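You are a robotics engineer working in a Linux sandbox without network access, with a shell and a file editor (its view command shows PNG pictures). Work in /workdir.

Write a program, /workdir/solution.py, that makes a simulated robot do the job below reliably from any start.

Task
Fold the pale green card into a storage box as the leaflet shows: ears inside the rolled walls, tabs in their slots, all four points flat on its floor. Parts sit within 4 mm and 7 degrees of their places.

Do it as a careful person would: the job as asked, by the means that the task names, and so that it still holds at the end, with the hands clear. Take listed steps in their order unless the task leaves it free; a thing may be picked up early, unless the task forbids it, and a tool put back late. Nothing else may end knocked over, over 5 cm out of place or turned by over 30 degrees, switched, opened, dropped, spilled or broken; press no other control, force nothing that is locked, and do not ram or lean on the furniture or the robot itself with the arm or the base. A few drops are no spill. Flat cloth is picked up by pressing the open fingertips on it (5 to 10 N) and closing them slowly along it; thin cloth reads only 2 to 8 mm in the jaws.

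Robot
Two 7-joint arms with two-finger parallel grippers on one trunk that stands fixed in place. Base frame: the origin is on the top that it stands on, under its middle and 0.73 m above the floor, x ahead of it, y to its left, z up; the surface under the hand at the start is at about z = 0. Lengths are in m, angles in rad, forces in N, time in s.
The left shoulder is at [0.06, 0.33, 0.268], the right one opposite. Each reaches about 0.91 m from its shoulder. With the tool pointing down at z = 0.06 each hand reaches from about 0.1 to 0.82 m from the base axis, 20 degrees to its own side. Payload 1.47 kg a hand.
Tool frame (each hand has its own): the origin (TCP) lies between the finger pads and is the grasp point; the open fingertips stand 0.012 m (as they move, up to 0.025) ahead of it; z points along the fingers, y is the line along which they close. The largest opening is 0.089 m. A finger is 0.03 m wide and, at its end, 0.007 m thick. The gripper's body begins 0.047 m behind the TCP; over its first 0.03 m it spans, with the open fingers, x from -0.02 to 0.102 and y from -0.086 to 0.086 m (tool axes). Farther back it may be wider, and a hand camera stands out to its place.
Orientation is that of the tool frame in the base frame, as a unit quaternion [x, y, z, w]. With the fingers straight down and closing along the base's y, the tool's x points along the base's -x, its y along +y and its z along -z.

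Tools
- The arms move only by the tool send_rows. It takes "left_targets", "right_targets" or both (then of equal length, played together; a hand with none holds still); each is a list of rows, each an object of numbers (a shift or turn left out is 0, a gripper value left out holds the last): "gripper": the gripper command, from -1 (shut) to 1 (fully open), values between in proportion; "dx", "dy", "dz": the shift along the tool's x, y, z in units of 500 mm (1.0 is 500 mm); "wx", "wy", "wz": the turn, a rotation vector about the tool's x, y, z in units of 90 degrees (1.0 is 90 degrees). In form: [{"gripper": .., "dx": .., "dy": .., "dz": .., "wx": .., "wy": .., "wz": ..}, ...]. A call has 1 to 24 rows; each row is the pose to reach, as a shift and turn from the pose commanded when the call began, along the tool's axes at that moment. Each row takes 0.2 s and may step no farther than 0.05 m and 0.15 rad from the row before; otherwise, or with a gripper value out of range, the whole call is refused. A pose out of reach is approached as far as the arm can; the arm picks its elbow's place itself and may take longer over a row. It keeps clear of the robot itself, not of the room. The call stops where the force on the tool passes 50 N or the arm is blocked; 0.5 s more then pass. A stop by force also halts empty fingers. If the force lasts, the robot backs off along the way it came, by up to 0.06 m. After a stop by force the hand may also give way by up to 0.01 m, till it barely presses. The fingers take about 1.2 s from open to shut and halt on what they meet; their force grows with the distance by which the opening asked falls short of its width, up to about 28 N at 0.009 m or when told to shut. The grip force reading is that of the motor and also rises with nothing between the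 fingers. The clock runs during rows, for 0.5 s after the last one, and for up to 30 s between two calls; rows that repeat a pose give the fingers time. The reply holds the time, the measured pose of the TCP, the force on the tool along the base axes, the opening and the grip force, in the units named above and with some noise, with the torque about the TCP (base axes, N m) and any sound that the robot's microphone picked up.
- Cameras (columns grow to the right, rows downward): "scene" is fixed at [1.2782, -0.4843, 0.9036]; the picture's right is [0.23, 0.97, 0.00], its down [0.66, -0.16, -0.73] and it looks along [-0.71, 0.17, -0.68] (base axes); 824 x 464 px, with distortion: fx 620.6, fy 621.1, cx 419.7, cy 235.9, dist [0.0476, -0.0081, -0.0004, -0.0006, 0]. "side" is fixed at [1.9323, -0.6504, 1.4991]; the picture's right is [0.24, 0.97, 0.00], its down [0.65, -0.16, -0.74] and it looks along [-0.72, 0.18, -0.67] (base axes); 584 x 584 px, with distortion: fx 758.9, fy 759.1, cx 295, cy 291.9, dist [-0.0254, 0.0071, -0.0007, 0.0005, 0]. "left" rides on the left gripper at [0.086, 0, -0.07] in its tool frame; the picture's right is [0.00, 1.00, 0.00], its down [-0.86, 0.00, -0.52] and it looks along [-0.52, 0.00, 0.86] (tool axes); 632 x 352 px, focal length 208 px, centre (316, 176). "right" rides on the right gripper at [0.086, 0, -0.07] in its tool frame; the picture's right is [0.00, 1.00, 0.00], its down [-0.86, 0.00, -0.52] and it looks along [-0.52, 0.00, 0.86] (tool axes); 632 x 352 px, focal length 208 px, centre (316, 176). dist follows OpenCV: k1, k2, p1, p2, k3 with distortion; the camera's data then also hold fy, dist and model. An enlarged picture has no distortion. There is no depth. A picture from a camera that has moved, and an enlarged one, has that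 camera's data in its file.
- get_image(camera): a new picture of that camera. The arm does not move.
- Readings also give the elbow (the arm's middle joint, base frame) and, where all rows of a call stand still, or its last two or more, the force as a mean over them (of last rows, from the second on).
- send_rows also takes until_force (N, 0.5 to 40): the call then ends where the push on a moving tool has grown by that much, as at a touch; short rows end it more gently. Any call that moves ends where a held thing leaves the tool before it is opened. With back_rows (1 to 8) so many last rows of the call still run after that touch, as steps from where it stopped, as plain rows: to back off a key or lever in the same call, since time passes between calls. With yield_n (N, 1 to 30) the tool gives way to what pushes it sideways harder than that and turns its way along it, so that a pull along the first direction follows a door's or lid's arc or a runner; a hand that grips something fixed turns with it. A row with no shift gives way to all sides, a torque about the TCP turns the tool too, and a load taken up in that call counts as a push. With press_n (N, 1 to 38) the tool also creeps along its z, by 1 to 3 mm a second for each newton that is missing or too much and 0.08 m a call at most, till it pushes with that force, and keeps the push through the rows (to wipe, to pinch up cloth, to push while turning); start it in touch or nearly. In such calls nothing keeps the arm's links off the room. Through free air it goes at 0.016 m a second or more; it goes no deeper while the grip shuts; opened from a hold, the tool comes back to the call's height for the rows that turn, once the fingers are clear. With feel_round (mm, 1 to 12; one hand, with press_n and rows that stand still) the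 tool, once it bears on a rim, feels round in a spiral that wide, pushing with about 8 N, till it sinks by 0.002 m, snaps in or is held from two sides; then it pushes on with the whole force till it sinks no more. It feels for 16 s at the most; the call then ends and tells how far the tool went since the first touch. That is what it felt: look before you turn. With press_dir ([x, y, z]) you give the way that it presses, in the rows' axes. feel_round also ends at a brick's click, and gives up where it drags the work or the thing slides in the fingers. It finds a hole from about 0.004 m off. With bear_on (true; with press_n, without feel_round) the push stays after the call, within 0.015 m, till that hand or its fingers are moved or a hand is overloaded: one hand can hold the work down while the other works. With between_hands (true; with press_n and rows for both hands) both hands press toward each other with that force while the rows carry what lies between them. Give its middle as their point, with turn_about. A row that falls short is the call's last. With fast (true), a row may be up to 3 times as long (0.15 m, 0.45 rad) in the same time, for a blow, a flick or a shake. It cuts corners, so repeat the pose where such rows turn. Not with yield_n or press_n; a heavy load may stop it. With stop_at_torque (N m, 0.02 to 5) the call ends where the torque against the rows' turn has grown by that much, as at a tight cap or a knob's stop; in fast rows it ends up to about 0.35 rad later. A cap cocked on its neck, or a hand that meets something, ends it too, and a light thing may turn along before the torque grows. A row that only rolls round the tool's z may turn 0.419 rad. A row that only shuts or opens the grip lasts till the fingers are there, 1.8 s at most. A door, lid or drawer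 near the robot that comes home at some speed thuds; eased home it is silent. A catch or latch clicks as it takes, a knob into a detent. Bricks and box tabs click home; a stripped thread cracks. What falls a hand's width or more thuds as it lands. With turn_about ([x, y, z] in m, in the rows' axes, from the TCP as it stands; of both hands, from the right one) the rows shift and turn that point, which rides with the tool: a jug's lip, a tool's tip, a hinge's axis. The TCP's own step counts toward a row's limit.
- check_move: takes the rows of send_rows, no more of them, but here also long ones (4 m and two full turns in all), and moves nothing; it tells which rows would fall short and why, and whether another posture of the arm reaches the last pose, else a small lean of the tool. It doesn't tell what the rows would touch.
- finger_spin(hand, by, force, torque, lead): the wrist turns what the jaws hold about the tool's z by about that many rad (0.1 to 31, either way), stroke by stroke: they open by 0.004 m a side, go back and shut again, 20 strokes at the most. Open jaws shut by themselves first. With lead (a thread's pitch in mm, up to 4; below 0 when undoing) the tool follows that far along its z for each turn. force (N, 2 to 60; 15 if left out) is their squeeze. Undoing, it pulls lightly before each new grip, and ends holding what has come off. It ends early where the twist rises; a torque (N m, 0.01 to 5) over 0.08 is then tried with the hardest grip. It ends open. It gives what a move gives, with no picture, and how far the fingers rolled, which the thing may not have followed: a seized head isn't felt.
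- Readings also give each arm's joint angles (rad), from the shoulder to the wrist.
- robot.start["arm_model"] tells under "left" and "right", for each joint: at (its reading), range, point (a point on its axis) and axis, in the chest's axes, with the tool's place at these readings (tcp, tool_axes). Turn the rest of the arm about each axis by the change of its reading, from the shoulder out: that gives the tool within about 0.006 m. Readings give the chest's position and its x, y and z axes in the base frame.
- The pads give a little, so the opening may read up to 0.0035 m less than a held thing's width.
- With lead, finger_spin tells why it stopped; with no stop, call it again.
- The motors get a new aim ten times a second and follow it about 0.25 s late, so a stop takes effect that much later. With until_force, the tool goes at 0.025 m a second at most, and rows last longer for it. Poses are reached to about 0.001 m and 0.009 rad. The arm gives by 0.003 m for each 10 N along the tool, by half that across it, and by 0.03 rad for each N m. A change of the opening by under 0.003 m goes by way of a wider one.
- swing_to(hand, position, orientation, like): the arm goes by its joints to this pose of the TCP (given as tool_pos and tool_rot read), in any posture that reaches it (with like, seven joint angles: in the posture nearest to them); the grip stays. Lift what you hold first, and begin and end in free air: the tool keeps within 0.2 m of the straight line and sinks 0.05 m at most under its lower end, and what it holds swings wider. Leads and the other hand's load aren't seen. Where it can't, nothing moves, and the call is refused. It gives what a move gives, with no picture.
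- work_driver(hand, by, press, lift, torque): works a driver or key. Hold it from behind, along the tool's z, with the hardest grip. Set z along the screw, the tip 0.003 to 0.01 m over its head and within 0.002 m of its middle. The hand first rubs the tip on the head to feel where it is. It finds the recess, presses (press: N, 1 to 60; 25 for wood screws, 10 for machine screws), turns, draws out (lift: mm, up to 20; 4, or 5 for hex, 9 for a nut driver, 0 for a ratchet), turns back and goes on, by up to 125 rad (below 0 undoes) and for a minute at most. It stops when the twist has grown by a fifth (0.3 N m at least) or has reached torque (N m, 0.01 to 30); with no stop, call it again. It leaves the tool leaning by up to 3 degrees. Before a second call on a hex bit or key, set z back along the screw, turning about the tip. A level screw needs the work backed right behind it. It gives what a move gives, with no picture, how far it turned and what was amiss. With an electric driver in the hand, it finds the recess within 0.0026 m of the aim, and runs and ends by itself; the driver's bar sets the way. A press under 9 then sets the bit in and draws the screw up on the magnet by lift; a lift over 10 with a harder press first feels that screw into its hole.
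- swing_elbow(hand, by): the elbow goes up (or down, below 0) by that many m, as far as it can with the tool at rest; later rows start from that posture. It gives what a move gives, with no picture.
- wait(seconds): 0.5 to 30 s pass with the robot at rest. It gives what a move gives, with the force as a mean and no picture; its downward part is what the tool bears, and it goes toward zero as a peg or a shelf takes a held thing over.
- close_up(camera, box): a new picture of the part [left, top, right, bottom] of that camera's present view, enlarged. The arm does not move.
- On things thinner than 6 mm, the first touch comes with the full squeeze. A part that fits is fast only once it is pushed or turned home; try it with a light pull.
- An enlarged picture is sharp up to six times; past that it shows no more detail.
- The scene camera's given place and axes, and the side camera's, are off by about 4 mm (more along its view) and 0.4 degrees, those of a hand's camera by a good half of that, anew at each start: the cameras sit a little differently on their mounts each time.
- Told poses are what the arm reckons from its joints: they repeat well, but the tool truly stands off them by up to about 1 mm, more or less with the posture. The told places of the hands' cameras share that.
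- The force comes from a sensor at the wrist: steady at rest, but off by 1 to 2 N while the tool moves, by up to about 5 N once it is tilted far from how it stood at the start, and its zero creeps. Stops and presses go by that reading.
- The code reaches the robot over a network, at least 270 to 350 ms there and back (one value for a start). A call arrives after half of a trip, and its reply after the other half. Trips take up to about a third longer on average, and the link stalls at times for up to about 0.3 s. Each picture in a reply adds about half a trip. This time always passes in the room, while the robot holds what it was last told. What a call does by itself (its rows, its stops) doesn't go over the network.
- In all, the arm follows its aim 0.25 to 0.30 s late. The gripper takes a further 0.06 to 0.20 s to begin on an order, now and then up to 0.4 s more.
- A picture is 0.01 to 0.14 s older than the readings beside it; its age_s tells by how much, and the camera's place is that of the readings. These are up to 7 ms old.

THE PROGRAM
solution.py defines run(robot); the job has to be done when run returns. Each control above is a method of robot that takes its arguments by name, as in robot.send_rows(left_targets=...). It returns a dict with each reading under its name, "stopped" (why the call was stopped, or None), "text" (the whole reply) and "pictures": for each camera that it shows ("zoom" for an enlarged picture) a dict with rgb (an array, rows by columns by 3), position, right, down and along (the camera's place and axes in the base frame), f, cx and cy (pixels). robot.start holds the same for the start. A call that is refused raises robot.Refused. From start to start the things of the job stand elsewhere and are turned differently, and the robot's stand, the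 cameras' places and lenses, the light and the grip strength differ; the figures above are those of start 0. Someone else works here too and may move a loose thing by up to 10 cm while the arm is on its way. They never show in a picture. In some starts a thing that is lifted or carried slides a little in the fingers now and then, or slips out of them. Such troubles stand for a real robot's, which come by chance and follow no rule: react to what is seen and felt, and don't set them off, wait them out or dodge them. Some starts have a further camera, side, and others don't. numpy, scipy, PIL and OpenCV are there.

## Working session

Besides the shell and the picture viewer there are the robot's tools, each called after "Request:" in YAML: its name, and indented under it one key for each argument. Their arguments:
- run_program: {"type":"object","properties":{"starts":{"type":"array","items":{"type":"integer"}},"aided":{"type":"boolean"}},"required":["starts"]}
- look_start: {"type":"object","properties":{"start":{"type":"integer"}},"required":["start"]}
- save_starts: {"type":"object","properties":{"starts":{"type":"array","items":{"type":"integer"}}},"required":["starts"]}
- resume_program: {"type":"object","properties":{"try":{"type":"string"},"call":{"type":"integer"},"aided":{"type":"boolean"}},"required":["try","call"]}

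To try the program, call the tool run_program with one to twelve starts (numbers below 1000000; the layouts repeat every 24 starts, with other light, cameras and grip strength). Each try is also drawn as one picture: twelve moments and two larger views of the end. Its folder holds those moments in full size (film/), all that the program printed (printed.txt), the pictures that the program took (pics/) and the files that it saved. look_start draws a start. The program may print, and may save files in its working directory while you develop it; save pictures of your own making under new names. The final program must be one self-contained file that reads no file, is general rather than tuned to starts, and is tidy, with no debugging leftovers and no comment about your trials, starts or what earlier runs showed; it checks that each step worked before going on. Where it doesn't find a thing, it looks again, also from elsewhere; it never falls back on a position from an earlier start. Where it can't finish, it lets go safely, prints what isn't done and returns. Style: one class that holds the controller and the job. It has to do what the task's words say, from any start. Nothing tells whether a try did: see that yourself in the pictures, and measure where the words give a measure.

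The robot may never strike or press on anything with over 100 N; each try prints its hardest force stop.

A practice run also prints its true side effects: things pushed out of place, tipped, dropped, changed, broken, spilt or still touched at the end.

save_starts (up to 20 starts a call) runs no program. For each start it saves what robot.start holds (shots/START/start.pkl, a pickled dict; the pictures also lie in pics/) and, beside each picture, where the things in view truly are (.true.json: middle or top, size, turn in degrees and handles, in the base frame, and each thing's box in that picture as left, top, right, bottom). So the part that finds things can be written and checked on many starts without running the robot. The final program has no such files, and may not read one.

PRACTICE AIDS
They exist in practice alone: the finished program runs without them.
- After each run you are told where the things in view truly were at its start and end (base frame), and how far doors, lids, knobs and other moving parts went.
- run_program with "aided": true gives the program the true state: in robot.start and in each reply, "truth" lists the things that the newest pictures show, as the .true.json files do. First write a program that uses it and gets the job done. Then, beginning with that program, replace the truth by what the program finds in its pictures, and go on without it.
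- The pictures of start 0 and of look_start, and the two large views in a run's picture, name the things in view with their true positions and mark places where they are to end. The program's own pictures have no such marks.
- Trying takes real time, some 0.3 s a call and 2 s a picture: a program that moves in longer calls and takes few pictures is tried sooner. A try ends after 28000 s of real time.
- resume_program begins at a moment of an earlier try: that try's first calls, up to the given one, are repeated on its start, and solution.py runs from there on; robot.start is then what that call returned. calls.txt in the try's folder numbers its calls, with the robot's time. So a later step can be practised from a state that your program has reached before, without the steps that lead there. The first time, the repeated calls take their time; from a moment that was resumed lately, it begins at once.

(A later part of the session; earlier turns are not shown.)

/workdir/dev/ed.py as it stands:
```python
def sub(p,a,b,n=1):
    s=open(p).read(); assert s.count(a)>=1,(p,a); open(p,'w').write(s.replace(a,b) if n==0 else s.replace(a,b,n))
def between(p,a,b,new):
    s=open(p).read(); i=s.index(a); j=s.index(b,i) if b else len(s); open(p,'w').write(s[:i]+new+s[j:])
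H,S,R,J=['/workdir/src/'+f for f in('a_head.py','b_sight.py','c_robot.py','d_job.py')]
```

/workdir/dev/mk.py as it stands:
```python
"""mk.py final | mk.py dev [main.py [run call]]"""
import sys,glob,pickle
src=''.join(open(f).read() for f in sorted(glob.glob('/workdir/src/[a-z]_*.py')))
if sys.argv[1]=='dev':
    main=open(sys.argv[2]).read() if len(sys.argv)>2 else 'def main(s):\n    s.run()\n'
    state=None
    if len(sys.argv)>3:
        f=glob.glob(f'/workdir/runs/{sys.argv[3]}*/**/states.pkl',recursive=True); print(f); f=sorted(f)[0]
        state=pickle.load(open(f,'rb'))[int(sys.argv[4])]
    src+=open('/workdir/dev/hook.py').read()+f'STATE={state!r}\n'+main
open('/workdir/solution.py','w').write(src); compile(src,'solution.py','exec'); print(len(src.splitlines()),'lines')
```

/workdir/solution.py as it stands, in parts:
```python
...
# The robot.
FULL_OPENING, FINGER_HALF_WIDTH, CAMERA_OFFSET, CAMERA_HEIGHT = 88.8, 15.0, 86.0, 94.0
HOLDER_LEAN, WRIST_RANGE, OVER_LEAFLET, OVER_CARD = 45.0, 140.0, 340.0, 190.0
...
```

```bash
cd /workdir && python - <<'E'
exec(open('dev/ed.py').read())
sub(H,"FULL_OPENING, FINGER_HALF_WIDTH, CAMERA_OFFSET, CAMERA_HEIGHT = 88.8, 15.0, 86.0, 94.0","FULL_OPENING, FINGER_HALF_WIDTH, CAMERA_HEIGHT = 88.8, 15.0, 94.0")
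E
grep -c CAMERA_OFFSET src/*.py; python dev/mk.py final && cp src/*.py bak/065/ && cp solution.py bak/solution_065.py && python -c "import solution" && rm -rf __pycache__
```

```text
src/a_head.py:0
src/b_sight.py:0
src/c_robot.py:0
src/d_job.py:0
967 lines
```

Request:
run_program:
  starts: [122,123,125,127,130,131,132,133,134,138,139,143]

```text
start 122: the program ran to its end; ended at 1005 s after 457 calls; force stops 0; side effects: none; picture: runs/065_start122/film.png
truly, at the start (base frame, m): pale green storage box middle [0.512, -0.332, 0.01], turned 178.0 degrees; storage box leaflet middle [0.331, -0.502, 0.142], turned 133.0 degrees; pale green storage box front point middle [0.517, -0.158, 0.01], turned to -0.0 degrees (shut -90.0, open 0.0); pale green storage box back point middle [0.507, -0.506, 0.01], turned to -0.0 degrees (shut -90.0, open 0.0); pale green storage box front inner wall middle [0.516, -0.198, 0.01], turned to -0.0 degrees (shut 90.0, open 0.0); pale green storage box back inner wall middle [0.508, -0.466, 0.01], turned to -0.0 degrees (shut 90.0, open 0.0); pale green storage box right far ear middle [0.431, -0.401, 0.01], turned to -0.0 degrees (shut 90.0, open 0.0); pale green storage box front rim middle [0.515, -0.224, 0.01], turned to -0.0 degrees (shut 90.0, open 0.0); pale green storage box back rim middle [0.509, -0.439, 0.01], turned to -0.0 degrees (shut 90.0, open 0.0); storage box board middle [0.452, -0.388, 0.005], turned 133.0 degrees; pale green storage box right near ear middle [0.435, -0.258, 0.01], turned to -0.0 degrees (shut 90.0, open 0.0); pale green storage box front wall middle [0.514, -0.252, 0.01], turned to -0.0 degrees (shut 90.0, open 0.0); pale green storage box back wall middle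 [0.51, -0.412, 0.01], turned to -0.0 degrees (shut 90.0, open 0.0); pale green storage box right inner wall middle [0.378, -0.328, 0.01], turned to -0.0 degrees (shut 90.0, open 0.0); pale green storage box right rim middle [0.405, -0.329, 0.01], turned to -0.0 degrees (shut 90.0, open 0.0); pale green storage box right wall middle [0.432, -0.329, 0.01], turned to -0.0 degrees (shut 90.0, open 0.0)
truly, at the end (base frame, m): pale green storage box middle [0.44, -0.237, 0.01], turned -92.0 degrees; pale green storage box right rim middle [0.439, -0.29, 0.06], turned to 92.3 degrees (shut 90.0, open 0.0); pale green storage box front rim middle [0.387, -0.235, 0.06], turned to 92.0 degrees (shut 90.0, open 0.0); pale green storage box back rim middle [0.493, -0.238, 0.06], turned to 93.3 degrees (shut 90.0, open 0.0); pale green storage box left rim middle [0.442, -0.183, 0.06], turned to 92.2 degrees (shut 90.0, open 0.0); pale green storage box right inner wall middle [0.439, -0.287, 0.036], turned to 86.9 degrees (shut 90.0, open 0.0); pale green storage box front inner wall middle [0.39, -0.235, 0.036], turned to 87.1 degrees (shut 90.0, open 0.0); pale green storage box back inner wall middle [0.49, -0.238, 0.036], turned to 85.9 degrees (shut 90.0, open 0.0); pale green storage box left inner wall middle [0.442, -0.186, 0.036], turned to 87.0 degrees (shut 90.0, open 0.0); pale green storage box right wall middle [0.439, -0.292, 0.035], turned to 88.9 degrees (shut 90.0, open 0.0); pale green storage box front wall middle [0.385, -0.235, 0.035], turned to 89.4 degrees (shut 90.0, open 0.0); pale green storage box back wall middle [0.496, -0.238, 0.035], turned to 89.4 degrees (shut 90.0, open 0.0); pale green storage box left wall middle [0.442, -0.181, 0.035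], turned to 88.9 degrees (shut 90.0, open 0.0); pale green storage box right near ear middle [0.387, -0.271, 0.035], turned to 89.4 degrees (shut 90.0, open 0.0); pale green storage box right far ear middle [0.492, -0.274, 0.035], turned to 89.4 degrees (shut 90.0, open 0.0); pale green storage box left far ear middle [0.389, -0.199, 0.035], turned to 89.4 degrees (shut 90.0, open 0.0)
truly, parts that move: pale green storage box front point turns from -90 (shut) to 0 (open) degrees: -0 at the start, -123.3 to 89.9 on the way, -88.2 at the end; pale green storage box back point turns from -90 (shut) to 0 (open) degrees: -0 at the start, -122.3 to 89.8 on the way, -88.3 at the end; pale green storage box front inner wall turns from 90 (shut) to 0 (open) degrees: -0 at the start, -0 to 118 on the way, 87.1 at the end; pale green storage box back inner wall turns from 90 (shut) to 0 (open) degrees: -0 at the start, -0.1 to 116.7 on the way, 85.9 at the end; pale green storage box right far ear turns from 90 (shut) to 0 (open) degrees: -0 at the start, -0 to 141.9 on the way, 89.4 at the end; pale green storage box front rim turns from 90 (shut) to 0 (open) degrees: -0 at the start, -0.2 to 96.1 on the way, 92 at the end; pale green storage box back rim turns from 90 (shut) to 0 (open) degrees: -0 at the start, -0.1 to 94.9 on the way, 93.3 at the end; pale green storage box right near ear turns from 90 (shut) to 0 (open) degrees: -0 at the start, -0 to 145.9 on the way, 89.4 at the end
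The box is folded: all four walls stand and their tabs have clicked home.

start 123: the program ran to its end; ended at 1034 s after 443 calls; force stops 0; side effects: none; picture: runs/065_start123/film.png
truly, at the start (base frame, m): pale green storage box middle [0.519, -0.34, 0.01], turned 178.0 degrees; storage box leaflet middle [0.339, -0.511, 0.142], turned 133.0 degrees; pale green storage box right far ear middle [0.438, -0.41, 0.01], turned to -0.0 degrees (shut 90.0, open 0.0); pale green storage box right inner wall middle [0.386, -0.336, 0.01], turned to -0.0 degrees (shut 90.0, open 0.0); pale green storage box right point middle [0.346, -0.335, 0.01], turned to -0.0 degrees (shut -90.0, open 0.0); storage box board middle [0.46, -0.397, 0.005], turned 133.0 degrees; pale green storage box right rim middle [0.412, -0.337, 0.01], turned to -0.0 degrees (shut 90.0, open 0.0); pale green storage box right wall middle [0.439, -0.338, 0.01], turned to -0.0 degrees (shut 90.0, open 0.0); pale green storage box back rim middle [0.516, -0.447, 0.01], turned to -0.0 degrees (shut 90.0, open 0.0); pale green storage box back inner wall middle [0.516, -0.474, 0.01], turned to -0.0 degrees (shut 90.0, open 0.0); pale green storage box back wall middle [0.517, -0.42, 0.01], turned to -0.0 degrees (shut 90.0, open 0.0); pale green storage box back point middle [0.515, -0.514, 0.01], turned to -0.0 degrees (shut -90.0, open 0.0); pale green storage box front point middle [0.524, -0.166, 0.01], turned to -0.0 degrees (shut -90.0, open 0.0); pale green storage box right near ear middle [0.442, -0.266, 0.01], turned to -0.0 degrees (shut 90.0, open 0.0); pale green storage box front inner wall middle [0.523, -0.206, 0.01], turned to -0.0 degrees (shut 90.0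, open 0.0); pale green storage box left near ear middle [0.597, -0.414, 0.01], turned to -0.0 degrees (shut 90.0, open 0.0)
truly, at the end (base frame, m): pale green storage box middle [0.451, -0.243, 0.01], turned -94.0 degrees; pale green storage box right rim middle [0.448, -0.296, 0.06], turned to 91.3 degrees (shut 90.0, open 0.0); pale green storage box front rim middle [0.398, -0.239, 0.06], turned to 92.4 degrees (shut 90.0, open 0.0); pale green storage box back rim middle [0.504, -0.247, 0.06], turned to 93.1 degrees (shut 90.0, open 0.0); pale green storage box left rim middle [0.455, -0.19, 0.06], turned to 92.7 degrees (shut 90.0, open 0.0); pale green storage box right inner wall middle [0.448, -0.293, 0.036], turned to 87.8 degrees (shut 90.0, open 0.0); pale green storage box front inner wall middle [0.401, -0.24, 0.036], turned to 86.8 degrees (shut 90.0, open 0.0); pale green storage box back inner wall middle [0.501, -0.246, 0.036], turned to 86.1 degrees (shut 90.0, open 0.0); pale green storage box left inner wall middle [0.455, -0.193, 0.036], turned to 86.5 degrees (shut 90.0, open 0.0); pale green storage box right wall middle [0.448, -0.298, 0.035], turned to 88.9 degrees (shut 90.0, open 0.0); pale green storage box front wall middle [0.396, -0.239, 0.035], turned to 89.4 degrees (shut 90.0, open 0.0); pale green storage box back wall middle [0.506, -0.247, 0.035], turned to 89.4 degrees (shut 90.0, open 0.0); pale green storage box left wall middle [0.455, -0.188, 0.035], turned to 88.9 degrees (shut 90.0, open 0.0); pale green storage box right near ear middle [0.396, -0.275, 0.035], turned to 89.4 degrees (shut 90.0, open 0.0); pale green storage box right far ear middle [0.502, -0.283, 0.035], turned to 89.4 degrees (shut 90.0, open 0.0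); pale green storage box left far ear middle [0.401, -0.203, 0.035], turned to 89.4 degrees (shut 90.0, open 0.0)
truly, parts that move: pale green storage box right far ear turns from 90 (shut) to 0 (open) degrees: -0 at the start, -0 to 144.7 on the way, 89.4 at the end; pale green storage box right inner wall turns from 90 (shut) to 0 (open) degrees: -0 at the start, -0 to 106.1 on the way, 87.8 at the end; pale green storage box right point turns from -90 (shut) to 0 (open) degrees: -0 at the start, -123.9 to 90 on the way, -87.5 at the end; pale green storage box right rim turns from 90 (shut) to 0 (open) degrees: -0 at the start, -0.1 to 95.5 on the way, 91.3 at the end; pale green storage box right wall turns from 90 (shut) to 0 (open) degrees: -0 at the start, -0.3 to 92.2 on the way, 88.9 at the end; pale green storage box back rim turns from 90 (shut) to 0 (open) degrees: -0 at the start, -0.1 to 94.7 on the way, 93.1 at the end; pale green storage box back inner wall turns from 90 (shut) to 0 (open) degrees: -0 at the start, -0.1 to 127.5 on the way, 86.1 at the end; pale green storage box back wall turns from 90 (shut) to 0 (open) degrees: -0 at the start, -0.3 to 90.5 on the way, 89.4 at the end
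The box is folded: all four walls stand and their tabs have clicked home.

start 125: the program ran to its end; ended at 1061 s after 453 calls; force stops 0; side effects: none; picture: runs/065_start125/film.png
truly, at the start (base frame, m): pale green storage box middle [0.525, -0.328, 0.01], turned 179.0 degrees; storage box leaflet middle [0.347, -0.502, 0.142], turned 134.0 degrees; pale green storage box front point middle [0.527, -0.154, 0.01], turned to -0.0 degrees (shut -90.0, open 0.0); pale green storage box front inner wall middle [0.526, -0.194, 0.01], turned to -0.0 degrees (shut 90.0, open 0.0); pale green storage box front rim middle [0.526, -0.221, 0.01], turned to -0.0 degrees (shut 90.0, open 0.0); pale green storage box right near ear middle [0.446, -0.255, 0.01], turned to -0.0 degrees (shut 90.0, open 0.0); pale green storage box front wall middle [0.526, -0.248, 0.01], turned to -0.0 degrees (shut 90.0, open 0.0); pale green storage box left far ear middle [0.605, -0.257, 0.01], turned to -0.0 degrees (shut 90.0, open 0.0); pale green storage box right far ear middle [0.444, -0.399, 0.01], turned to -0.0 degrees (shut 90.0, open 0.0); pale green storage box back point middle [0.523, -0.502, 0.01], turned to -0.0 degrees (shut -90.0, open 0.0); pale green storage box right wall middle [0.445, -0.327, 0.01], turned to -0.0 degrees (shut 90.0, open 0.0); pale green storage box back inner wall middle [0.523, -0.462, 0.01], turned to -0.0 degrees (shut 90.0, open 0.0); pale green storage box right rim middle [0.417, -0.327, 0.01], turned to -0.0 degrees (shut 90.0, open 0.0); pale green storage box right inner wall middle [0.391, -0.326, 0.01], turned to -0.0 degrees (shut 90.0, open 0.0); pale green storage box back rim middle [0.523, -0.436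, 0.01], turned to -0.0 degrees (shut 90.0, open 0.0); storage box board middle [0.466, -0.386, 0.005], turned 134.0 degrees
truly, at the end (base frame, m): pale green storage box middle [0.457, -0.238, 0.01], turned -92.0 degrees; pale green storage box right rim middle [0.455, -0.291, 0.06], turned to 92.5 degrees (shut 90.0, open 0.0); pale green storage box back rim middle [0.51, -0.239, 0.06], turned to 93.0 degrees (shut 90.0, open 0.0); pale green storage box front rim middle [0.404, -0.236, 0.06], turned to 91.9 degrees (shut 90.0, open 0.0); pale green storage box left rim middle [0.458, -0.184, 0.06], turned to 92.1 degrees (shut 90.0, open 0.0); pale green storage box right inner wall middle [0.455, -0.288, 0.036], turned to 86.7 degrees (shut 90.0, open 0.0); pale green storage box front inner wall middle [0.407, -0.236, 0.036], turned to 87.3 degrees (shut 90.0, open 0.0); pale green storage box back inner wall middle [0.507, -0.239, 0.036], turned to 86.1 degrees (shut 90.0, open 0.0); pale green storage box left inner wall middle [0.458, -0.187, 0.036], turned to 87.1 degrees (shut 90.0, open 0.0); pale green storage box right wall middle [0.455, -0.293, 0.035], turned to 88.9 degrees (shut 90.0, open 0.0); pale green storage box back wall middle [0.512, -0.239, 0.035], turned to 89.4 degrees (shut 90.0, open 0.0); pale green storage box front wall middle [0.401, -0.236, 0.035], turned to 89.4 degrees (shut 90.0, open 0.0); pale green storage box left wall middle [0.459, -0.182, 0.035], turned to 88.9 degrees (shut 90.0, open 0.0); pale green storage box right far ear middle [0.508, -0.276, 0.035], turned to 89.4 degrees (shut 90.0, open 0.0); pale green storage box right near ear middle [0.403, -0.272, 0.035], turned to 89.4 degrees (shut 90.0, open 0.0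); pale green storage box left near ear middle [0.511, -0.203, 0.035], turned to 89.4 degrees (shut 90.0, open 0.0)
truly, parts that move: pale green storage box front point turns from -90 (shut) to 0 (open) degrees: -0 at the start, -123.3 to 89.8 on the way, -88.1 at the end; pale green storage box front inner wall turns from 90 (shut) to 0 (open) degrees: -0 at the start, -0.1 to 121.9 on the way, 87.3 at the end; pale green storage box front rim turns from 90 (shut) to 0 (open) degrees: -0 at the start, -0.2 to 95.9 on the way, 91.9 at the end; pale green storage box right near ear turns from 90 (shut) to 0 (open) degrees: -0 at the start, -0 to 145.4 on the way, 89.4 at the end; pale green storage box front wall turns from 90 (shut) to 0 (open) degrees: -0 at the start, -0.3 to 90.6 on the way, 89.4 at the end; pale green storage box left far ear turns from 90 (shut) to 0 (open) degrees: -0 at the start, -0 to 146.1 on the way, 89.4 at the end; pale green storage box right far ear turns from 90 (shut) to 0 (open) degrees: -0 at the start, -0 to 144.8 on the way, 89.4 at the end; pale green storage box back point turns from -90 (shut) to 0 (open) degrees: -0 at the start, -122.5 to 89.7 on the way, -88.2 at the end
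The box is folded: all four walls stand and their tabs have clicked home.

start 127: the program ran to its end; ended at 969 s after 423 calls; force stops 0; side effects: none; picture: runs/065_start127/film.png
truly, at the start (base frame, m): pale green storage box middle [0.515, -0.316, 0.01], turned -176.0 degrees; storage box leaflet middle [0.353, -0.505, 0.142], turned 139.0 degrees; pale green storage box right far ear middle [0.442, -0.394, 0.01], turned to -0.0 degrees (shut 90.0, open 0.0); pale green storage box back point middle [0.528, -0.489, 0.01], turned to -0.0 degrees (shut -90.0, open 0.0); pale green storage box front point middle [0.502, -0.143, 0.01], turned to -0.0 degrees (shut -90.0, open 0.0); pale green storage box back inner wall middle [0.525, -0.449, 0.01], turned to -0.0 degrees (shut 90.0, open 0.0); pale green storage box back rim middle [0.523, -0.423, 0.01], turned to -0.0 degrees (shut 90.0, open 0.0); storage box board middle [0.462, -0.379, 0.005], turned 139.0 degrees; pale green storage box back wall middle [0.521, -0.396, 0.01], turned to -0.0 degrees (shut 90.0, open 0.0); pale green storage box front inner wall middle [0.505, -0.182, 0.01], turned to -0.0 degrees (shut 90.0, open 0.0); pale green storage box right rim middle [0.408, -0.324, 0.01], turned to -0.0 degrees (shut 90.0, open 0.0); pale green storage box right inner wall middle [0.382, -0.326, 0.01], turned to -0.0 degrees (shut 90.0, open 0.0); pale green storage box right wall middle [0.435, -0.322, 0.01], turned to -0.0 degrees (shut 90.0, open 0.0); pale green storage box right point middle [0.342, -0.329, 0.01], turned to -0.0 degrees (shut -90.0, open 0.0); pale green storage box front rim middle [0.507, -0.209, 0.01], turned to -0.0 degrees (shut 90.0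, open 0.0); pale green storage box front wall middle [0.509, -0.236, 0.01], turned to -0.0 degrees (shut 90.0, open 0.0)
truly, at the end (base frame, m): pale green storage box middle [0.437, -0.23, 0.01], turned -88.0 degrees; pale green storage box right rim middle [0.439, -0.283, 0.06], turned to 92.4 degrees (shut 90.0, open 0.0); pale green storage box front rim middle [0.384, -0.232, 0.06], turned to 92.2 degrees (shut 90.0, open 0.0); pale green storage box back rim middle [0.49, -0.228, 0.06], turned to 93.1 degrees (shut 90.0, open 0.0); pale green storage box left rim middle [0.434, -0.176, 0.06], turned to 90.8 degrees (shut 90.0, open 0.0); pale green storage box right inner wall middle [0.438, -0.28, 0.036], turned to 86.8 degrees (shut 90.0, open 0.0); pale green storage box front inner wall middle [0.386, -0.232, 0.036], turned to 87.0 degrees (shut 90.0, open 0.0); pale green storage box left inner wall middle [0.435, -0.179, 0.036], turned to 88.3 degrees (shut 90.0, open 0.0); pale green storage box back inner wall middle [0.487, -0.228, 0.036], turned to 86.0 degrees (shut 90.0, open 0.0); pale green storage box right wall middle [0.439, -0.285, 0.035], turned to 88.9 degrees (shut 90.0, open 0.0); pale green storage box front wall middle [0.381, -0.232, 0.035], turned to 89.4 degrees (shut 90.0, open 0.0); pale green storage box back wall middle [0.492, -0.228, 0.035], turned to 89.4 degrees (shut 90.0, open 0.0); pale green storage box left wall middle [0.434, -0.174, 0.035], turned to 88.9 degrees (shut 90.0, open 0.0); pale green storage box right near ear middle [0.385, -0.268, 0.035], turned to 89.4 degrees (shut 90.0, open 0.0); pale green storage box right far ear middle [0.491, -0.264, 0.035], turned to 89.4 degrees (shut 90.0, open 0.0); pale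 green storage box left far ear middle [0.382, -0.196, 0.035], turned to 89.4 degrees (shut 90.0, open 0.0)
truly, parts that move: pale green storage box right far ear turns from 90 (shut) to 0 (open) degrees: -0 at the start, -0 to 141.2 on the way, 89.4 at the end; pale green storage box back point turns from -90 (shut) to 0 (open) degrees: -0 at the start, -124.4 to 89.9 on the way, -88.3 at the end; pale green storage box front point turns from -90 (shut) to 0 (open) degrees: -0 at the start, -124.1 to 90 on the way, -88.2 at the end; pale green storage box back inner wall turns from 90 (shut) to 0 (open) degrees: -0 at the start, -0.1 to 121.9 on the way, 86 at the end; pale green storage box back rim turns from 90 (shut) to 0 (open) degrees: -0 at the start, -0.1 to 94.9 on the way, 93.1 at the end; pale green storage box back wall turns from 90 (shut) to 0 (open) degrees: -0 at the start, -0.3 to 90.4 on the way, 89.4 at the end; pale green storage box front inner wall turns from 90 (shut) to 0 (open) degrees: -0 at the start, -0.1 to 116.4 on the way, 87 at the end; pale green storage box right rim turns from 90 (shut) to 0 (open) degrees: -0 at the start, -0.1 to 95.5 on the way, 92.4 at the end
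The box is folded: all four walls stand and their tabs have clicked home.

start 130: the program ran to its end; ended at 903 s after 393 calls; force stops 0; side effects: none; picture: runs/065_start130/film.png
truly, at the start (base frame, m): pale green storage box middle [0.385, 0.438, 0.01], turned -91.0 degrees; pale green storage box left far ear middle [0.314, 0.518, 0.01], turned to -0.0 degrees (shut 90.0, open 0.0); pale green storage box left wall middle [0.386, 0.518, 0.01], turned to -0.0 degrees (shut 90.0, open 0.0); pale green storage box left rim middle [0.386, 0.545, 0.01], turned to -0.0 degrees (shut 90.0, open 0.0); pale green storage box front wall middle [0.305, 0.439, 0.01], turned to -0.0 degrees (shut 90.0, open 0.0); pale green storage box left inner wall middle [0.386, 0.571, 0.01], turned to -0.0 degrees (shut 90.0, open 0.0); pale green storage box front rim middle [0.277, 0.439, 0.01], turned to -0.0 degrees (shut 90.0, open 0.0); pale green storage box front inner wall middle [0.251, 0.439, 0.01], turned to -0.0 degrees (shut 90.0, open 0.0); pale green storage box left near ear middle [0.458, 0.516, 0.01], turned to -0.0 degrees (shut 90.0, open 0.0); pale green storage box left point middle [0.387, 0.612, 0.01], turned to -0.0 degrees (shut -90.0, open 0.0); pale green storage box back wall middle [0.465, 0.437, 0.01], turned to -0.0 degrees (shut 90.0, open 0.0); pale green storage box right near ear middle [0.312, 0.359, 0.01], turned to -0.0 degrees (shut 90.0, open 0.0); pale green storage box front point middle [0.211, 0.44, 0.01], turned to -0.0 degrees (shut -90.0, open 0.0); pale green storage box right wall middle [0.384, 0.358, 0.01], turned to -0.0 degrees (shut 90.0, open 0.0); pale green storage box back rim middle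 [0.492, 0.436, 0.01], turned to -0.0 degrees (shut 90.0, open 0.0); storage box board middle [0.442, 0.379, 0.005], turned -136.0 degrees
truly, at the end (base frame, m): pale green storage box middle [0.355, 0.418, 0.01], turned -1.0 degrees; pale green storage box left rim middle [0.302, 0.419, 0.06], turned to 88.7 degrees (shut 90.0, open 0.0); pale green storage box front rim middle [0.354, 0.365, 0.06], turned to 93.9 degrees (shut 90.0, open 0.0); pale green storage box back rim middle [0.356, 0.471, 0.06], turned to 94.3 degrees (shut 90.0, open 0.0); pale green storage box right rim middle [0.408, 0.417, 0.06], turned to 91.2 degrees (shut 90.0, open 0.0); pale green storage box left inner wall middle [0.305, 0.419, 0.036], turned to 90.5 degrees (shut 90.0, open 0.0); pale green storage box front inner wall middle [0.354, 0.368, 0.036], turned to 85.2 degrees (shut 90.0, open 0.0); pale green storage box right inner wall middle [0.405, 0.418, 0.036], turned to 87.9 degrees (shut 90.0, open 0.0); pale green storage box back inner wall middle [0.356, 0.468, 0.036], turned to 84.9 degrees (shut 90.0, open 0.0); pale green storage box left wall middle [0.299, 0.419, 0.035], turned to 89.1 degrees (shut 90.0, open 0.0); pale green storage box front wall middle [0.354, 0.363, 0.035], turned to 89.4 degrees (shut 90.0, open 0.0); pale green storage box back wall middle [0.356, 0.474, 0.035], turned to 89.4 degrees (shut 90.0, open 0.0); pale green storage box right wall middle [0.41, 0.417, 0.035], turned to 89.1 degrees (shut 90.0, open 0.0); pale green storage box left far ear middle [0.318, 0.366, 0.035], turned to 89.4 degrees (shut 90.0, open 0.0); pale green storage box right near ear middle [0.39, 0.365, 0.035], turned to 89.4 degrees (shut 90.0, open 0.0);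 pale green storage box left near ear middle [0.32, 0.472, 0.035], turned to 89.4 degrees (shut 90.0, open 0.0)
truly, parts that move: pale green storage box left far ear turns from 90 (shut) to 0 (open) degrees: -0 at the start, -0 to 145.9 on the way, 89.4 at the end; pale green storage box left wall turns from 90 (shut) to 0 (open) degrees: -0 at the start, -0.3 to 92.3 on the way, 89.1 at the end; pale green storage box left rim turns from 90 (shut) to 0 (open) degrees: -0 at the start, -0.1 to 95.6 on the way, 88.7 at the end; pale green storage box front wall turns from 90 (shut) to 0 (open) degrees: -0 at the start, -0.3 to 90.5 on the way, 89.4 at the end; pale green storage box left inner wall turns from 90 (shut) to 0 (open) degrees: -0 at the start, -0 to 118.1 on the way, 90.5 at the end; pale green storage box front rim turns from 90 (shut) to 0 (open) degrees: -0 at the start, -0.2 to 96.3 on the way, 93.9 at the end; pale green storage box front inner wall turns from 90 (shut) to 0 (open) degrees: -0 at the start, -0 to 117.2 on the way, 85.2 at the end; pale green storage box left near ear turns from 90 (shut) to 0 (open) degrees: -0 at the start, -0 to 145.5 on the way, 89.4 at the end
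The box is folded: all four walls stand and their tabs have clicked home.

start 131: the program ran to its end; ended at 1097 s after 475 calls; force stops 0; side effects: none; picture: runs/065_start131/film.png
truly, at the start (base frame, m): pale green storage box middle [0.499, -0.318, 0.01], turned -179.0 degrees; storage box leaflet middle [0.326, -0.497, 0.142], turned 136.0 degrees; pale green storage box front point middle [0.496, -0.144, 0.01], turned to -0.0 degrees (shut -90.0, open 0.0); pale green storage box right far ear middle [0.421, -0.391, 0.01], turned to -0.0 degrees (shut 90.0, open 0.0); pale green storage box front inner wall middle [0.496, -0.184, 0.01], turned to -0.0 degrees (shut 90.0, open 0.0); pale green storage box back point middle [0.502, -0.492, 0.01], turned to -0.0 degrees (shut -90.0, open 0.0); pale green storage box back inner wall middle [0.501, -0.452, 0.01], turned to -0.0 degrees (shut 90.0, open 0.0); pale green storage box back rim middle [0.501, -0.425, 0.01], turned to -0.0 degrees (shut 90.0, open 0.0); storage box board middle [0.441, -0.377, 0.005], turned 136.0 degrees; pale green storage box back wall middle [0.5, -0.398, 0.01], turned to -0.0 degrees (shut 90.0, open 0.0); pale green storage box front rim middle [0.497, -0.21, 0.01], turned to -0.0 degrees (shut 90.0, open 0.0); pale green storage box right rim middle [0.391, -0.32, 0.01], turned to -0.0 degrees (shut 90.0, open 0.0); pale green storage box right inner wall middle [0.365, -0.32, 0.01], turned to -0.0 degrees (shut 90.0, open 0.0); pale green storage box right wall middle [0.419, -0.319, 0.01], turned to -0.0 degrees (shut 90.0, open 0.0); pale green storage box right point middle [0.325, -0.321, 0.01], turned to -0.0 degrees (shut -90.0, open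 0.0); pale green storage box front wall middle [0.497, -0.238, 0.01], turned to -0.0 degrees (shut 90.0, open 0.0)
truly, at the end (base frame, m): pale green storage box middle [0.437, -0.231, 0.01], turned -90.0 degrees; pale green storage box front rim middle [0.384, -0.232, 0.06], turned to 89.5 degrees (shut 90.0, open 0.0); pale green storage box back rim middle [0.49, -0.231, 0.06], turned to 91.1 degrees (shut 90.0, open 0.0); pale green storage box right rim middle [0.437, -0.285, 0.06], turned to 92.5 degrees (shut 90.0, open 0.0); pale green storage box left rim middle [0.437, -0.178, 0.06], turned to 92.5 degrees (shut 90.0, open 0.0); pale green storage box right inner wall middle [0.437, -0.282, 0.036], turned to 86.7 degrees (shut 90.0, open 0.0); pale green storage box front inner wall middle [0.387, -0.232, 0.036], turned to 89.7 degrees (shut 90.0, open 0.0); pale green storage box back inner wall middle [0.487, -0.231, 0.036], turned to 88.1 degrees (shut 90.0, open 0.0); pale green storage box left inner wall middle [0.437, -0.181, 0.036], turned to 86.7 degrees (shut 90.0, open 0.0); pale green storage box front wall middle [0.382, -0.232, 0.035], turned to 89.4 degrees (shut 90.0, open 0.0); pale green storage box back wall middle [0.492, -0.231, 0.035], turned to 89.4 degrees (shut 90.0, open 0.0); pale green storage box right wall middle [0.437, -0.287, 0.035], turned to 88.5 degrees (shut 90.0, open 0.0); pale green storage box left wall middle [0.437, -0.176, 0.035], turned to 88.5 degrees (shut 90.0, open 0.0); pale green storage box right near ear middle [0.384, -0.268, 0.035], turned to 89.4 degrees (shut 90.0, open 0.0); pale green storage box right far ear middle [0.49, -0.268, 0.035], turned to 89.4 degrees (shut 90.0, open 0.0); pale green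 storage box left far ear middle [0.384, -0.195, 0.035], turned to 89.4 degrees (shut 90.0, open 0.0)
truly, parts that move: pale green storage box front point turns from -90 (shut) to 0 (open) degrees: -0 at the start, -124 to 90 on the way, -87.9 at the end; pale green storage box right far ear turns from 90 (shut) to 0 (open) degrees: -0 at the start, -0 to 145.9 on the way, 89.4 at the end; pale green storage box front inner wall turns from 90 (shut) to 0 (open) degrees: -0 at the start, -0 to 125 on the way, 89.7 at the end; pale green storage box back point turns from -90 (shut) to 0 (open) degrees: -0 at the start, -123.6 to 89.9 on the way, -88 at the end; pale green storage box back inner wall turns from 90 (shut) to 0 (open) degrees: -0 at the start, -0.1 to 112.7 on the way, 88.1 at the end; pale green storage box back rim turns from 90 (shut) to 0 (open) degrees: -0 at the start, -0.1 to 92.2 on the way, 91.1 at the end; pale green storage box back wall turns from 90 (shut) to 0 (open) degrees: -0 at the start, -0.3 to 90.1 on the way, 89.4 at the end; pale green storage box front rim turns from 90 (shut) to 0 (open) degrees: -0 at the start, -0.1 to 91.7 on the way, 89.5 at the end
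The box is folded: all four walls stand and their tabs have clicked home.

start 132: the program ran to its end; ended at 997 s after 440 calls; force stops 0; side effects: none; picture: runs/065_start132/film.png
truly, at the start (base frame, m): pale green storage box middle [0.526, -0.318, 0.01], turned -179.0 degrees; storage box leaflet middle [0.354, -0.498, 0.142], turned 136.0 degrees; pale green storage box right point middle [0.353, -0.322, 0.01], turned to -0.0 degrees (shut -90.0, open 0.0); pale green storage box right inner wall middle [0.393, -0.321, 0.01], turned to -0.0 degrees (shut 90.0, open 0.0); pale green storage box right far ear middle [0.449, -0.392, 0.01], turned to -0.0 degrees (shut 90.0, open 0.0); pale green storage box right rim middle [0.419, -0.321, 0.01], turned to -0.0 degrees (shut 90.0, open 0.0); pale green storage box right wall middle [0.446, -0.32, 0.01], turned to -0.0 degrees (shut 90.0, open 0.0); storage box board middle [0.469, -0.378, 0.005], turned 136.0 degrees; pale green storage box back wall middle [0.528, -0.399, 0.01], turned to -0.0 degrees (shut 90.0, open 0.0); pale green storage box back rim middle [0.529, -0.426, 0.01], turned to -0.0 degrees (shut 90.0, open 0.0); pale green storage box right near ear middle [0.446, -0.248, 0.01], turned to -0.0 degrees (shut 90.0, open 0.0); pale green storage box back inner wall middle [0.529, -0.452, 0.01], turned to -0.0 degrees (shut 90.0, open 0.0); pale green storage box back point middle [0.53, -0.492, 0.01], turned to -0.0 degrees (shut -90.0, open 0.0); pale green storage box front point middle [0.523, -0.145, 0.01], turned to -0.0 degrees (shut -90.0, open 0.0); pale green storage box front inner wall middle [0.524, -0.185, 0.01], turned to -0.0 degrees (shut 90.0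, open 0.0); pale green storage box front wall middle [0.525, -0.238, 0.01], turned to -0.0 degrees (shut 90.0, open 0.0)
truly, at the end (base frame, m): pale green storage box middle [0.454, -0.225, 0.01], turned -90.0 degrees; pale green storage box right rim middle [0.454, -0.278, 0.06], turned to 91.7 degrees (shut 90.0, open 0.0); pale green storage box front rim middle [0.401, -0.225, 0.06], turned to 92.1 degrees (shut 90.0, open 0.0); pale green storage box back rim middle [0.507, -0.225, 0.06], turned to 93.4 degrees (shut 90.0, open 0.0); pale green storage box left rim middle [0.453, -0.171, 0.06], turned to 91.6 degrees (shut 90.0, open 0.0); pale green storage box right inner wall middle [0.454, -0.275, 0.036], turned to 87.4 degrees (shut 90.0, open 0.0); pale green storage box front inner wall middle [0.403, -0.225, 0.036], turned to 87.1 degrees (shut 90.0, open 0.0); pale green storage box left inner wall middle [0.453, -0.174, 0.036], turned to 87.6 degrees (shut 90.0, open 0.0); pale green storage box back inner wall middle [0.504, -0.225, 0.036], turned to 85.8 degrees (shut 90.0, open 0.0); pale green storage box right wall middle [0.454, -0.28, 0.035], turned to 88.9 degrees (shut 90.0, open 0.0); pale green storage box front wall middle [0.398, -0.225, 0.035], turned to 89.4 degrees (shut 90.0, open 0.0); pale green storage box back wall middle [0.509, -0.224, 0.035], turned to 89.4 degrees (shut 90.0, open 0.0); pale green storage box left wall middle [0.453, -0.169, 0.035], turned to 88.9 degrees (shut 90.0, open 0.0); pale green storage box right near ear middle [0.401, -0.261, 0.035], turned to 89.4 degrees (shut 90.0, open 0.0); pale green storage box right far ear middle [0.507, -0.261, 0.035], turned to 89.4 degrees (shut 90.0, open 0.0);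 pale green storage box left far ear middle [0.401, -0.189, 0.035], turned to 89.4 degrees (shut 90.0, open 0.0)
truly, parts that move: pale green storage box right point turns from -90 (shut) to 0 (open) degrees: -0 at the start, -123.3 to 90.1 on the way, -87.6 at the end; pale green storage box right inner wall turns from 90 (shut) to 0 (open) degrees: -0 at the start, -0 to 103.8 on the way, 87.4 at the end; pale green storage box right far ear turns from 90 (shut) to 0 (open) degrees: -0 at the start, -0 to 145.7 on the way, 89.4 at the end; pale green storage box right rim turns from 90 (shut) to 0 (open) degrees: -0 at the start, -0.2 to 97.4 on the way, 91.7 at the end; pale green storage box right wall turns from 90 (shut) to 0 (open) degrees: -0 at the start, -0.3 to 92.2 on the way, 88.9 at the end; pale green storage box back wall turns from 90 (shut) to 0 (open) degrees: -0 at the start, -0.3 to 90 on the way, 89.4 at the end; pale green storage box back rim turns from 90 (shut) to 0 (open) degrees: -0 at the start, -0.1 to 95.1 on the way, 93.4 at the end; pale green storage box right near ear turns from 90 (shut) to 0 (open) degrees: -0 at the start, -0 to 142.6 on the way, 89.4 at the end
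The box is folded: all four walls stand and their tabs have clicked home.

start 133: the program ran to its end; ended at 910 s after 412 calls; force stops 1, the hardest at 52 N; side effects: none; picture: runs/065_start133/film.png
truly, at the start (base frame, m): pale green storage box middle [0.401, 0.444, 0.01], turned -93.0 degrees; pale green storage box left wall middle [0.405, 0.524, 0.01], turned to -0.0 degrees (shut 90.0, open 0.0); pale green storage box left rim middle [0.406, 0.551, 0.01], turned to -0.0 degrees (shut 90.0, open 0.0); pale green storage box back wall middle [0.481, 0.44, 0.01], turned to -0.0 degrees (shut 90.0, open 0.0); pale green storage box left near ear middle [0.476, 0.519, 0.01], turned to -0.0 degrees (shut 90.0, open 0.0); pale green storage box front wall middle [0.321, 0.448, 0.01], turned to -0.0 degrees (shut 90.0, open 0.0); pale green storage box left far ear middle [0.333, 0.527, 0.01], turned to -0.0 degrees (shut 90.0, open 0.0); pale green storage box left inner wall middle [0.407, 0.577, 0.01], turned to -0.0 degrees (shut 90.0, open 0.0); pale green storage box back rim middle [0.508, 0.438, 0.01], turned to -0.0 degrees (shut 90.0, open 0.0); pale green storage box right wall middle [0.397, 0.364, 0.01], turned to -0.0 degrees (shut 90.0, open 0.0); pale green storage box front rim middle [0.293, 0.449, 0.01], turned to -0.0 degrees (shut 90.0, open 0.0); storage box board middle [0.456, 0.383, 0.005], turned -138.0 degrees; pale green storage box right far ear middle [0.469, 0.361, 0.01], turned to -0.0 degrees (shut 90.0, open 0.0); pale green storage box right near ear middle [0.325, 0.368, 0.01], turned to -0.0 degrees (shut 90.0, open 0.0); pale green storage box back inner wall middle [0.534, 0.437, 0.01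], turned to -0.0 degrees (shut 90.0, open 0.0); pale green storage box right rim middle [0.395, 0.336, 0.01], turned to -0.0 degrees (shut 90.0, open 0.0)
truly, at the end (base frame, m): pale green storage box middle [0.368, 0.432, 0.01], turned -3.0 degrees; pale green storage box left rim middle [0.315, 0.435, 0.06], turned to 88.8 degrees (shut 90.0, open 0.0); pale green storage box front rim middle [0.365, 0.379, 0.06], turned to 92.6 degrees (shut 90.0, open 0.0); pale green storage box back rim middle [0.371, 0.485, 0.06], turned to 92.6 degrees (shut 90.0, open 0.0); pale green storage box right rim middle [0.422, 0.428, 0.06], turned to 90.6 degrees (shut 90.0, open 0.0); pale green storage box left inner wall middle [0.318, 0.435, 0.036], turned to 90.4 degrees (shut 90.0, open 0.0); pale green storage box front inner wall middle [0.365, 0.382, 0.036], turned to 86.6 degrees (shut 90.0, open 0.0); pale green storage box back inner wall middle [0.371, 0.482, 0.036], turned to 86.6 degrees (shut 90.0, open 0.0); pale green storage box right inner wall middle [0.419, 0.429, 0.036], turned to 88.6 degrees (shut 90.0, open 0.0); pale green storage box left wall middle [0.313, 0.435, 0.035], turned to 88.8 degrees (shut 90.0, open 0.0); pale green storage box front wall middle [0.365, 0.376, 0.035], turned to 89.4 degrees (shut 90.0, open 0.0); pale green storage box back wall middle [0.372, 0.487, 0.035], turned to 89.4 degrees (shut 90.0, open 0.0); pale green storage box right wall middle [0.424, 0.428, 0.035], turned to 88.8 degrees (shut 90.0, open 0.0); pale green storage box left far ear middle [0.329, 0.381, 0.035], turned to 89.4 degrees (shut 90.0, open 0.0); pale green storage box left near ear middle [0.335, 0.487, 0.035], turned to 89.4 degrees (shut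 90.0, open 0.0); pale green storage box right near ear middle [0.401, 0.377, 0.035], turned to 89.4 degrees (shut 90.0, open 0.0)
truly, parts that move: pale green storage box left wall turns from 90 (shut) to 0 (open) degrees: -0 at the start, -0.3 to 92.3 on the way, 88.8 at the end; pale green storage box left rim turns from 90 (shut) to 0 (open) degrees: -0 at the start, -0.1 to 96.9 on the way, 88.8 at the end; pale green storage box back wall turns from 90 (shut) to 0 (open) degrees: -0 at the start, -0.3 to 90.4 on the way, 89.4 at the end; pale green storage box left near ear turns from 90 (shut) to 0 (open) degrees: -0 at the start, -0 to 145.9 on the way, 89.4 at the end; pale green storage box front wall turns from 90 (shut) to 0 (open) degrees: -0 at the start, -0.3 to 90.5 on the way, 89.4 at the end; pale green storage box left far ear turns from 90 (shut) to 0 (open) degrees: -0 at the start, -0 to 147.1 on the way, 89.4 at the end; pale green storage box left inner wall turns from 90 (shut) to 0 (open) degrees: -0 at the start, -0 to 108.7 on the way, 90.4 at the end; pale green storage box back rim turns from 90 (shut) to 0 (open) degrees: -0 at the start, -0.1 to 94.8 on the way, 92.6 at the end
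Trouble: the left arm fell short of its aim (stopped in row 3 (left hand): the force on the tool passed its limit at 52 N (the readings are from after the stop); the commanded pose is now the measured one)
The box is folded: all four walls stand and their tabs have clicked home.

start 134: the program ran to its end; ended at 990 s after 436 calls; force stops 0; side effects: none; picture: runs/065_start134/film.png
truly, at the start (base frame, m): pale green storage box middle [0.529, -0.314, 0.01], turned -178.0 degrees; storage box leaflet middle [0.358, -0.495, 0.142], turned 137.0 degrees; pale green storage box right far ear middle [0.452, -0.388, 0.01], turned to -0.0 degrees (shut 90.0, open 0.0); pale green storage box back inner wall middle [0.533, -0.448, 0.01], turned to -0.0 degrees (shut 90.0, open 0.0); pale green storage box back point middle [0.534, -0.488, 0.01], turned to -0.0 degrees (shut -90.0, open 0.0); pale green storage box back rim middle [0.532, -0.421, 0.01], turned to -0.0 degrees (shut 90.0, open 0.0); storage box board middle [0.472, -0.374, 0.005], turned 137.0 degrees; pale green storage box back wall middle [0.531, -0.394, 0.01], turned to -0.0 degrees (shut 90.0, open 0.0); pale green storage box right wall middle [0.449, -0.316, 0.01], turned to -0.0 degrees (shut 90.0, open 0.0); pale green storage box right rim middle [0.422, -0.317, 0.01], turned to -0.0 degrees (shut 90.0, open 0.0); pale green storage box right inner wall middle [0.396, -0.318, 0.01], turned to -0.0 degrees (shut 90.0, open 0.0); pale green storage box right point middle [0.355, -0.319, 0.01], turned to -0.0 degrees (shut -90.0, open 0.0); pale green storage box left near ear middle [0.611, -0.384, 0.01], turned to -0.0 degrees (shut 90.0, open 0.0); pale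 green storage box right near ear middle [0.448, -0.244, 0.01], turned to -0.0 degrees (shut 90.0, open 0.0); pale green storage box left wall middle [0.609, -0.312, 0.01], turned to -0.0 degrees (shut 90.0, open 0.0); pale green storage box front point middle [0.524, -0.14, 0.01], turned to -0.0 degrees (shut -90.0, open 0.0)
truly, at the end (base frame, m): pale green storage box middle [0.458, -0.223, 0.01], turned -89.0 degrees; pale green storage box right rim middle [0.459, -0.276, 0.06], turned to 93.3 degrees (shut 90.0, open 0.0); pale green storage box front rim middle [0.405, -0.224, 0.06], turned to 92.4 degrees (shut 90.0, open 0.0); pale green storage box back rim middle [0.511, -0.222, 0.06], turned to 93.6 degrees (shut 90.0, open 0.0); pale green storage box left rim middle [0.457, -0.17, 0.06], turned to 92.0 degrees (shut 90.0, open 0.0); pale green storage box right inner wall middle [0.459, -0.273, 0.036], turned to 85.8 degrees (shut 90.0, open 0.0); pale green storage box front inner wall middle [0.408, -0.224, 0.036], turned to 86.7 degrees (shut 90.0, open 0.0); pale green storage box back inner wall middle [0.508, -0.222, 0.036], turned to 85.5 degrees (shut 90.0, open 0.0); pale green storage box left inner wall middle [0.457, -0.173, 0.036], turned to 87.1 degrees (shut 90.0, open 0.0); pale green storage box right wall middle [0.459, -0.278, 0.035], turned to 89.0 degrees (shut 90.0, open 0.0); pale green storage box front wall middle [0.403, -0.224, 0.035], turned to 89.4 degrees (shut 90.0, open 0.0); pale green storage box back wall middle [0.513, -0.222, 0.035], turned to 89.4 degrees (shut 90.0, open 0.0); pale green storage box left wall middle [0.457, -0.168, 0.035], turned to 89.0 degrees (shut 90.0, open 0.0); pale green storage box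 right near ear middle [0.406, -0.26, 0.035], turned to 89.4 degrees (shut 90.0, open 0.0); pale green storage box right far ear middle [0.511, -0.258, 0.035], turned to 89.4 degrees (shut 90.0, open 0.0); pale green storage box left far ear middle [0.405, -0.188, 0.035], turned to 89.4 degrees (shut 90.0, open 0.0)
truly, parts that move: pale green storage box right far ear turns from 90 (shut) to 0 (open) degrees: -0 at the start, -0 to 143.6 on the way, 89.4 at the end; pale green storage box back inner wall turns from 90 (shut) to 0 (open) degrees: -0 at the start, -0.1 to 113.8 on the way, 85.5 at the end; pale green storage box back point turns from -90 (shut) to 0 (open) degrees: -0 at the start, -122.6 to 89.7 on the way, -88.3 at the end; pale green storage box back rim turns from 90 (shut) to 0 (open) degrees: -0 at the start, -0.1 to 95.3 on the way, 93.6 at the end; pale green storage box back wall turns from 90 (shut) to 0 (open) degrees: -0 at the start, -0.3 to 90.4 on the way, 89.4 at the end; pale green storage box right wall turns from 90 (shut) to 0 (open) degrees: -0 at the start, -0.3 to 92.2 on the way, 89 at the end; pale green storage box right rim turns from 90 (shut) to 0 (open) degrees: -0 at the start, -0.1 to 95.6 on the way, 93.3 at the end; pale green storage box right inner wall turns from 90 (shut) to 0 (open) degrees: -0 at the start, -0 to 95 on the way, 85.8 at the end
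The box is folded: all four walls stand and their tabs have clicked home.

start 138: the program ran to its end; ended at 947 s after 415 calls; force stops 0; side effects: none; picture: runs/065_start138/film.png
truly, at the start (base frame, m): pale green storage box middle [0.529, -0.325, 0.01], turned -178.0 degrees; storage box leaflet middle [0.359, -0.506, 0.142], turned 137.0 degrees; pale green storage box front point middle [0.524, -0.151, 0.01], turned to -0.0 degrees (shut -90.0, open 0.0); pale green storage box front inner wall middle [0.525, -0.191, 0.01], turned to -0.0 degrees (shut 90.0, open 0.0); pale green storage box front rim middle [0.526, -0.217, 0.01], turned to -0.0 degrees (shut 90.0, open 0.0); pale green storage box right far ear middle [0.452, -0.399, 0.01], turned to -0.0 degrees (shut 90.0, open 0.0); pale green storage box front wall middle [0.527, -0.245, 0.01], turned to -0.0 degrees (shut 90.0, open 0.0); pale green storage box right near ear middle [0.448, -0.255, 0.01], turned to -0.0 degrees (shut 90.0, open 0.0); pale green storage box back point middle [0.535, -0.499, 0.01], turned to -0.0 degrees (shut -90.0, open 0.0); pale green storage box back inner wall middle [0.534, -0.459, 0.01], turned to -0.0 degrees (shut 90.0, open 0.0); pale green storage box back rim middle [0.533, -0.432, 0.01], turned to -0.0 degrees (shut 90.0, open 0.0); storage box board middle [0.473, -0.385, 0.005], turned 137.0 degrees; pale green storage box back wall middle [0.532, -0.405, 0.01], turned to -0.0 degrees (shut 90.0, open 0.0); pale green storage box right rim middle [0.422, -0.328, 0.01], turned to -0.0 degrees (shut 90.0, open 0.0); pale green storage box right inner wall middle [0.396, -0.329, 0.01], turned to -0.0 degrees (shut 90.0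, open 0.0); pale green storage box right wall middle [0.449, -0.327, 0.01], turned to -0.0 degrees (shut 90.0, open 0.0)
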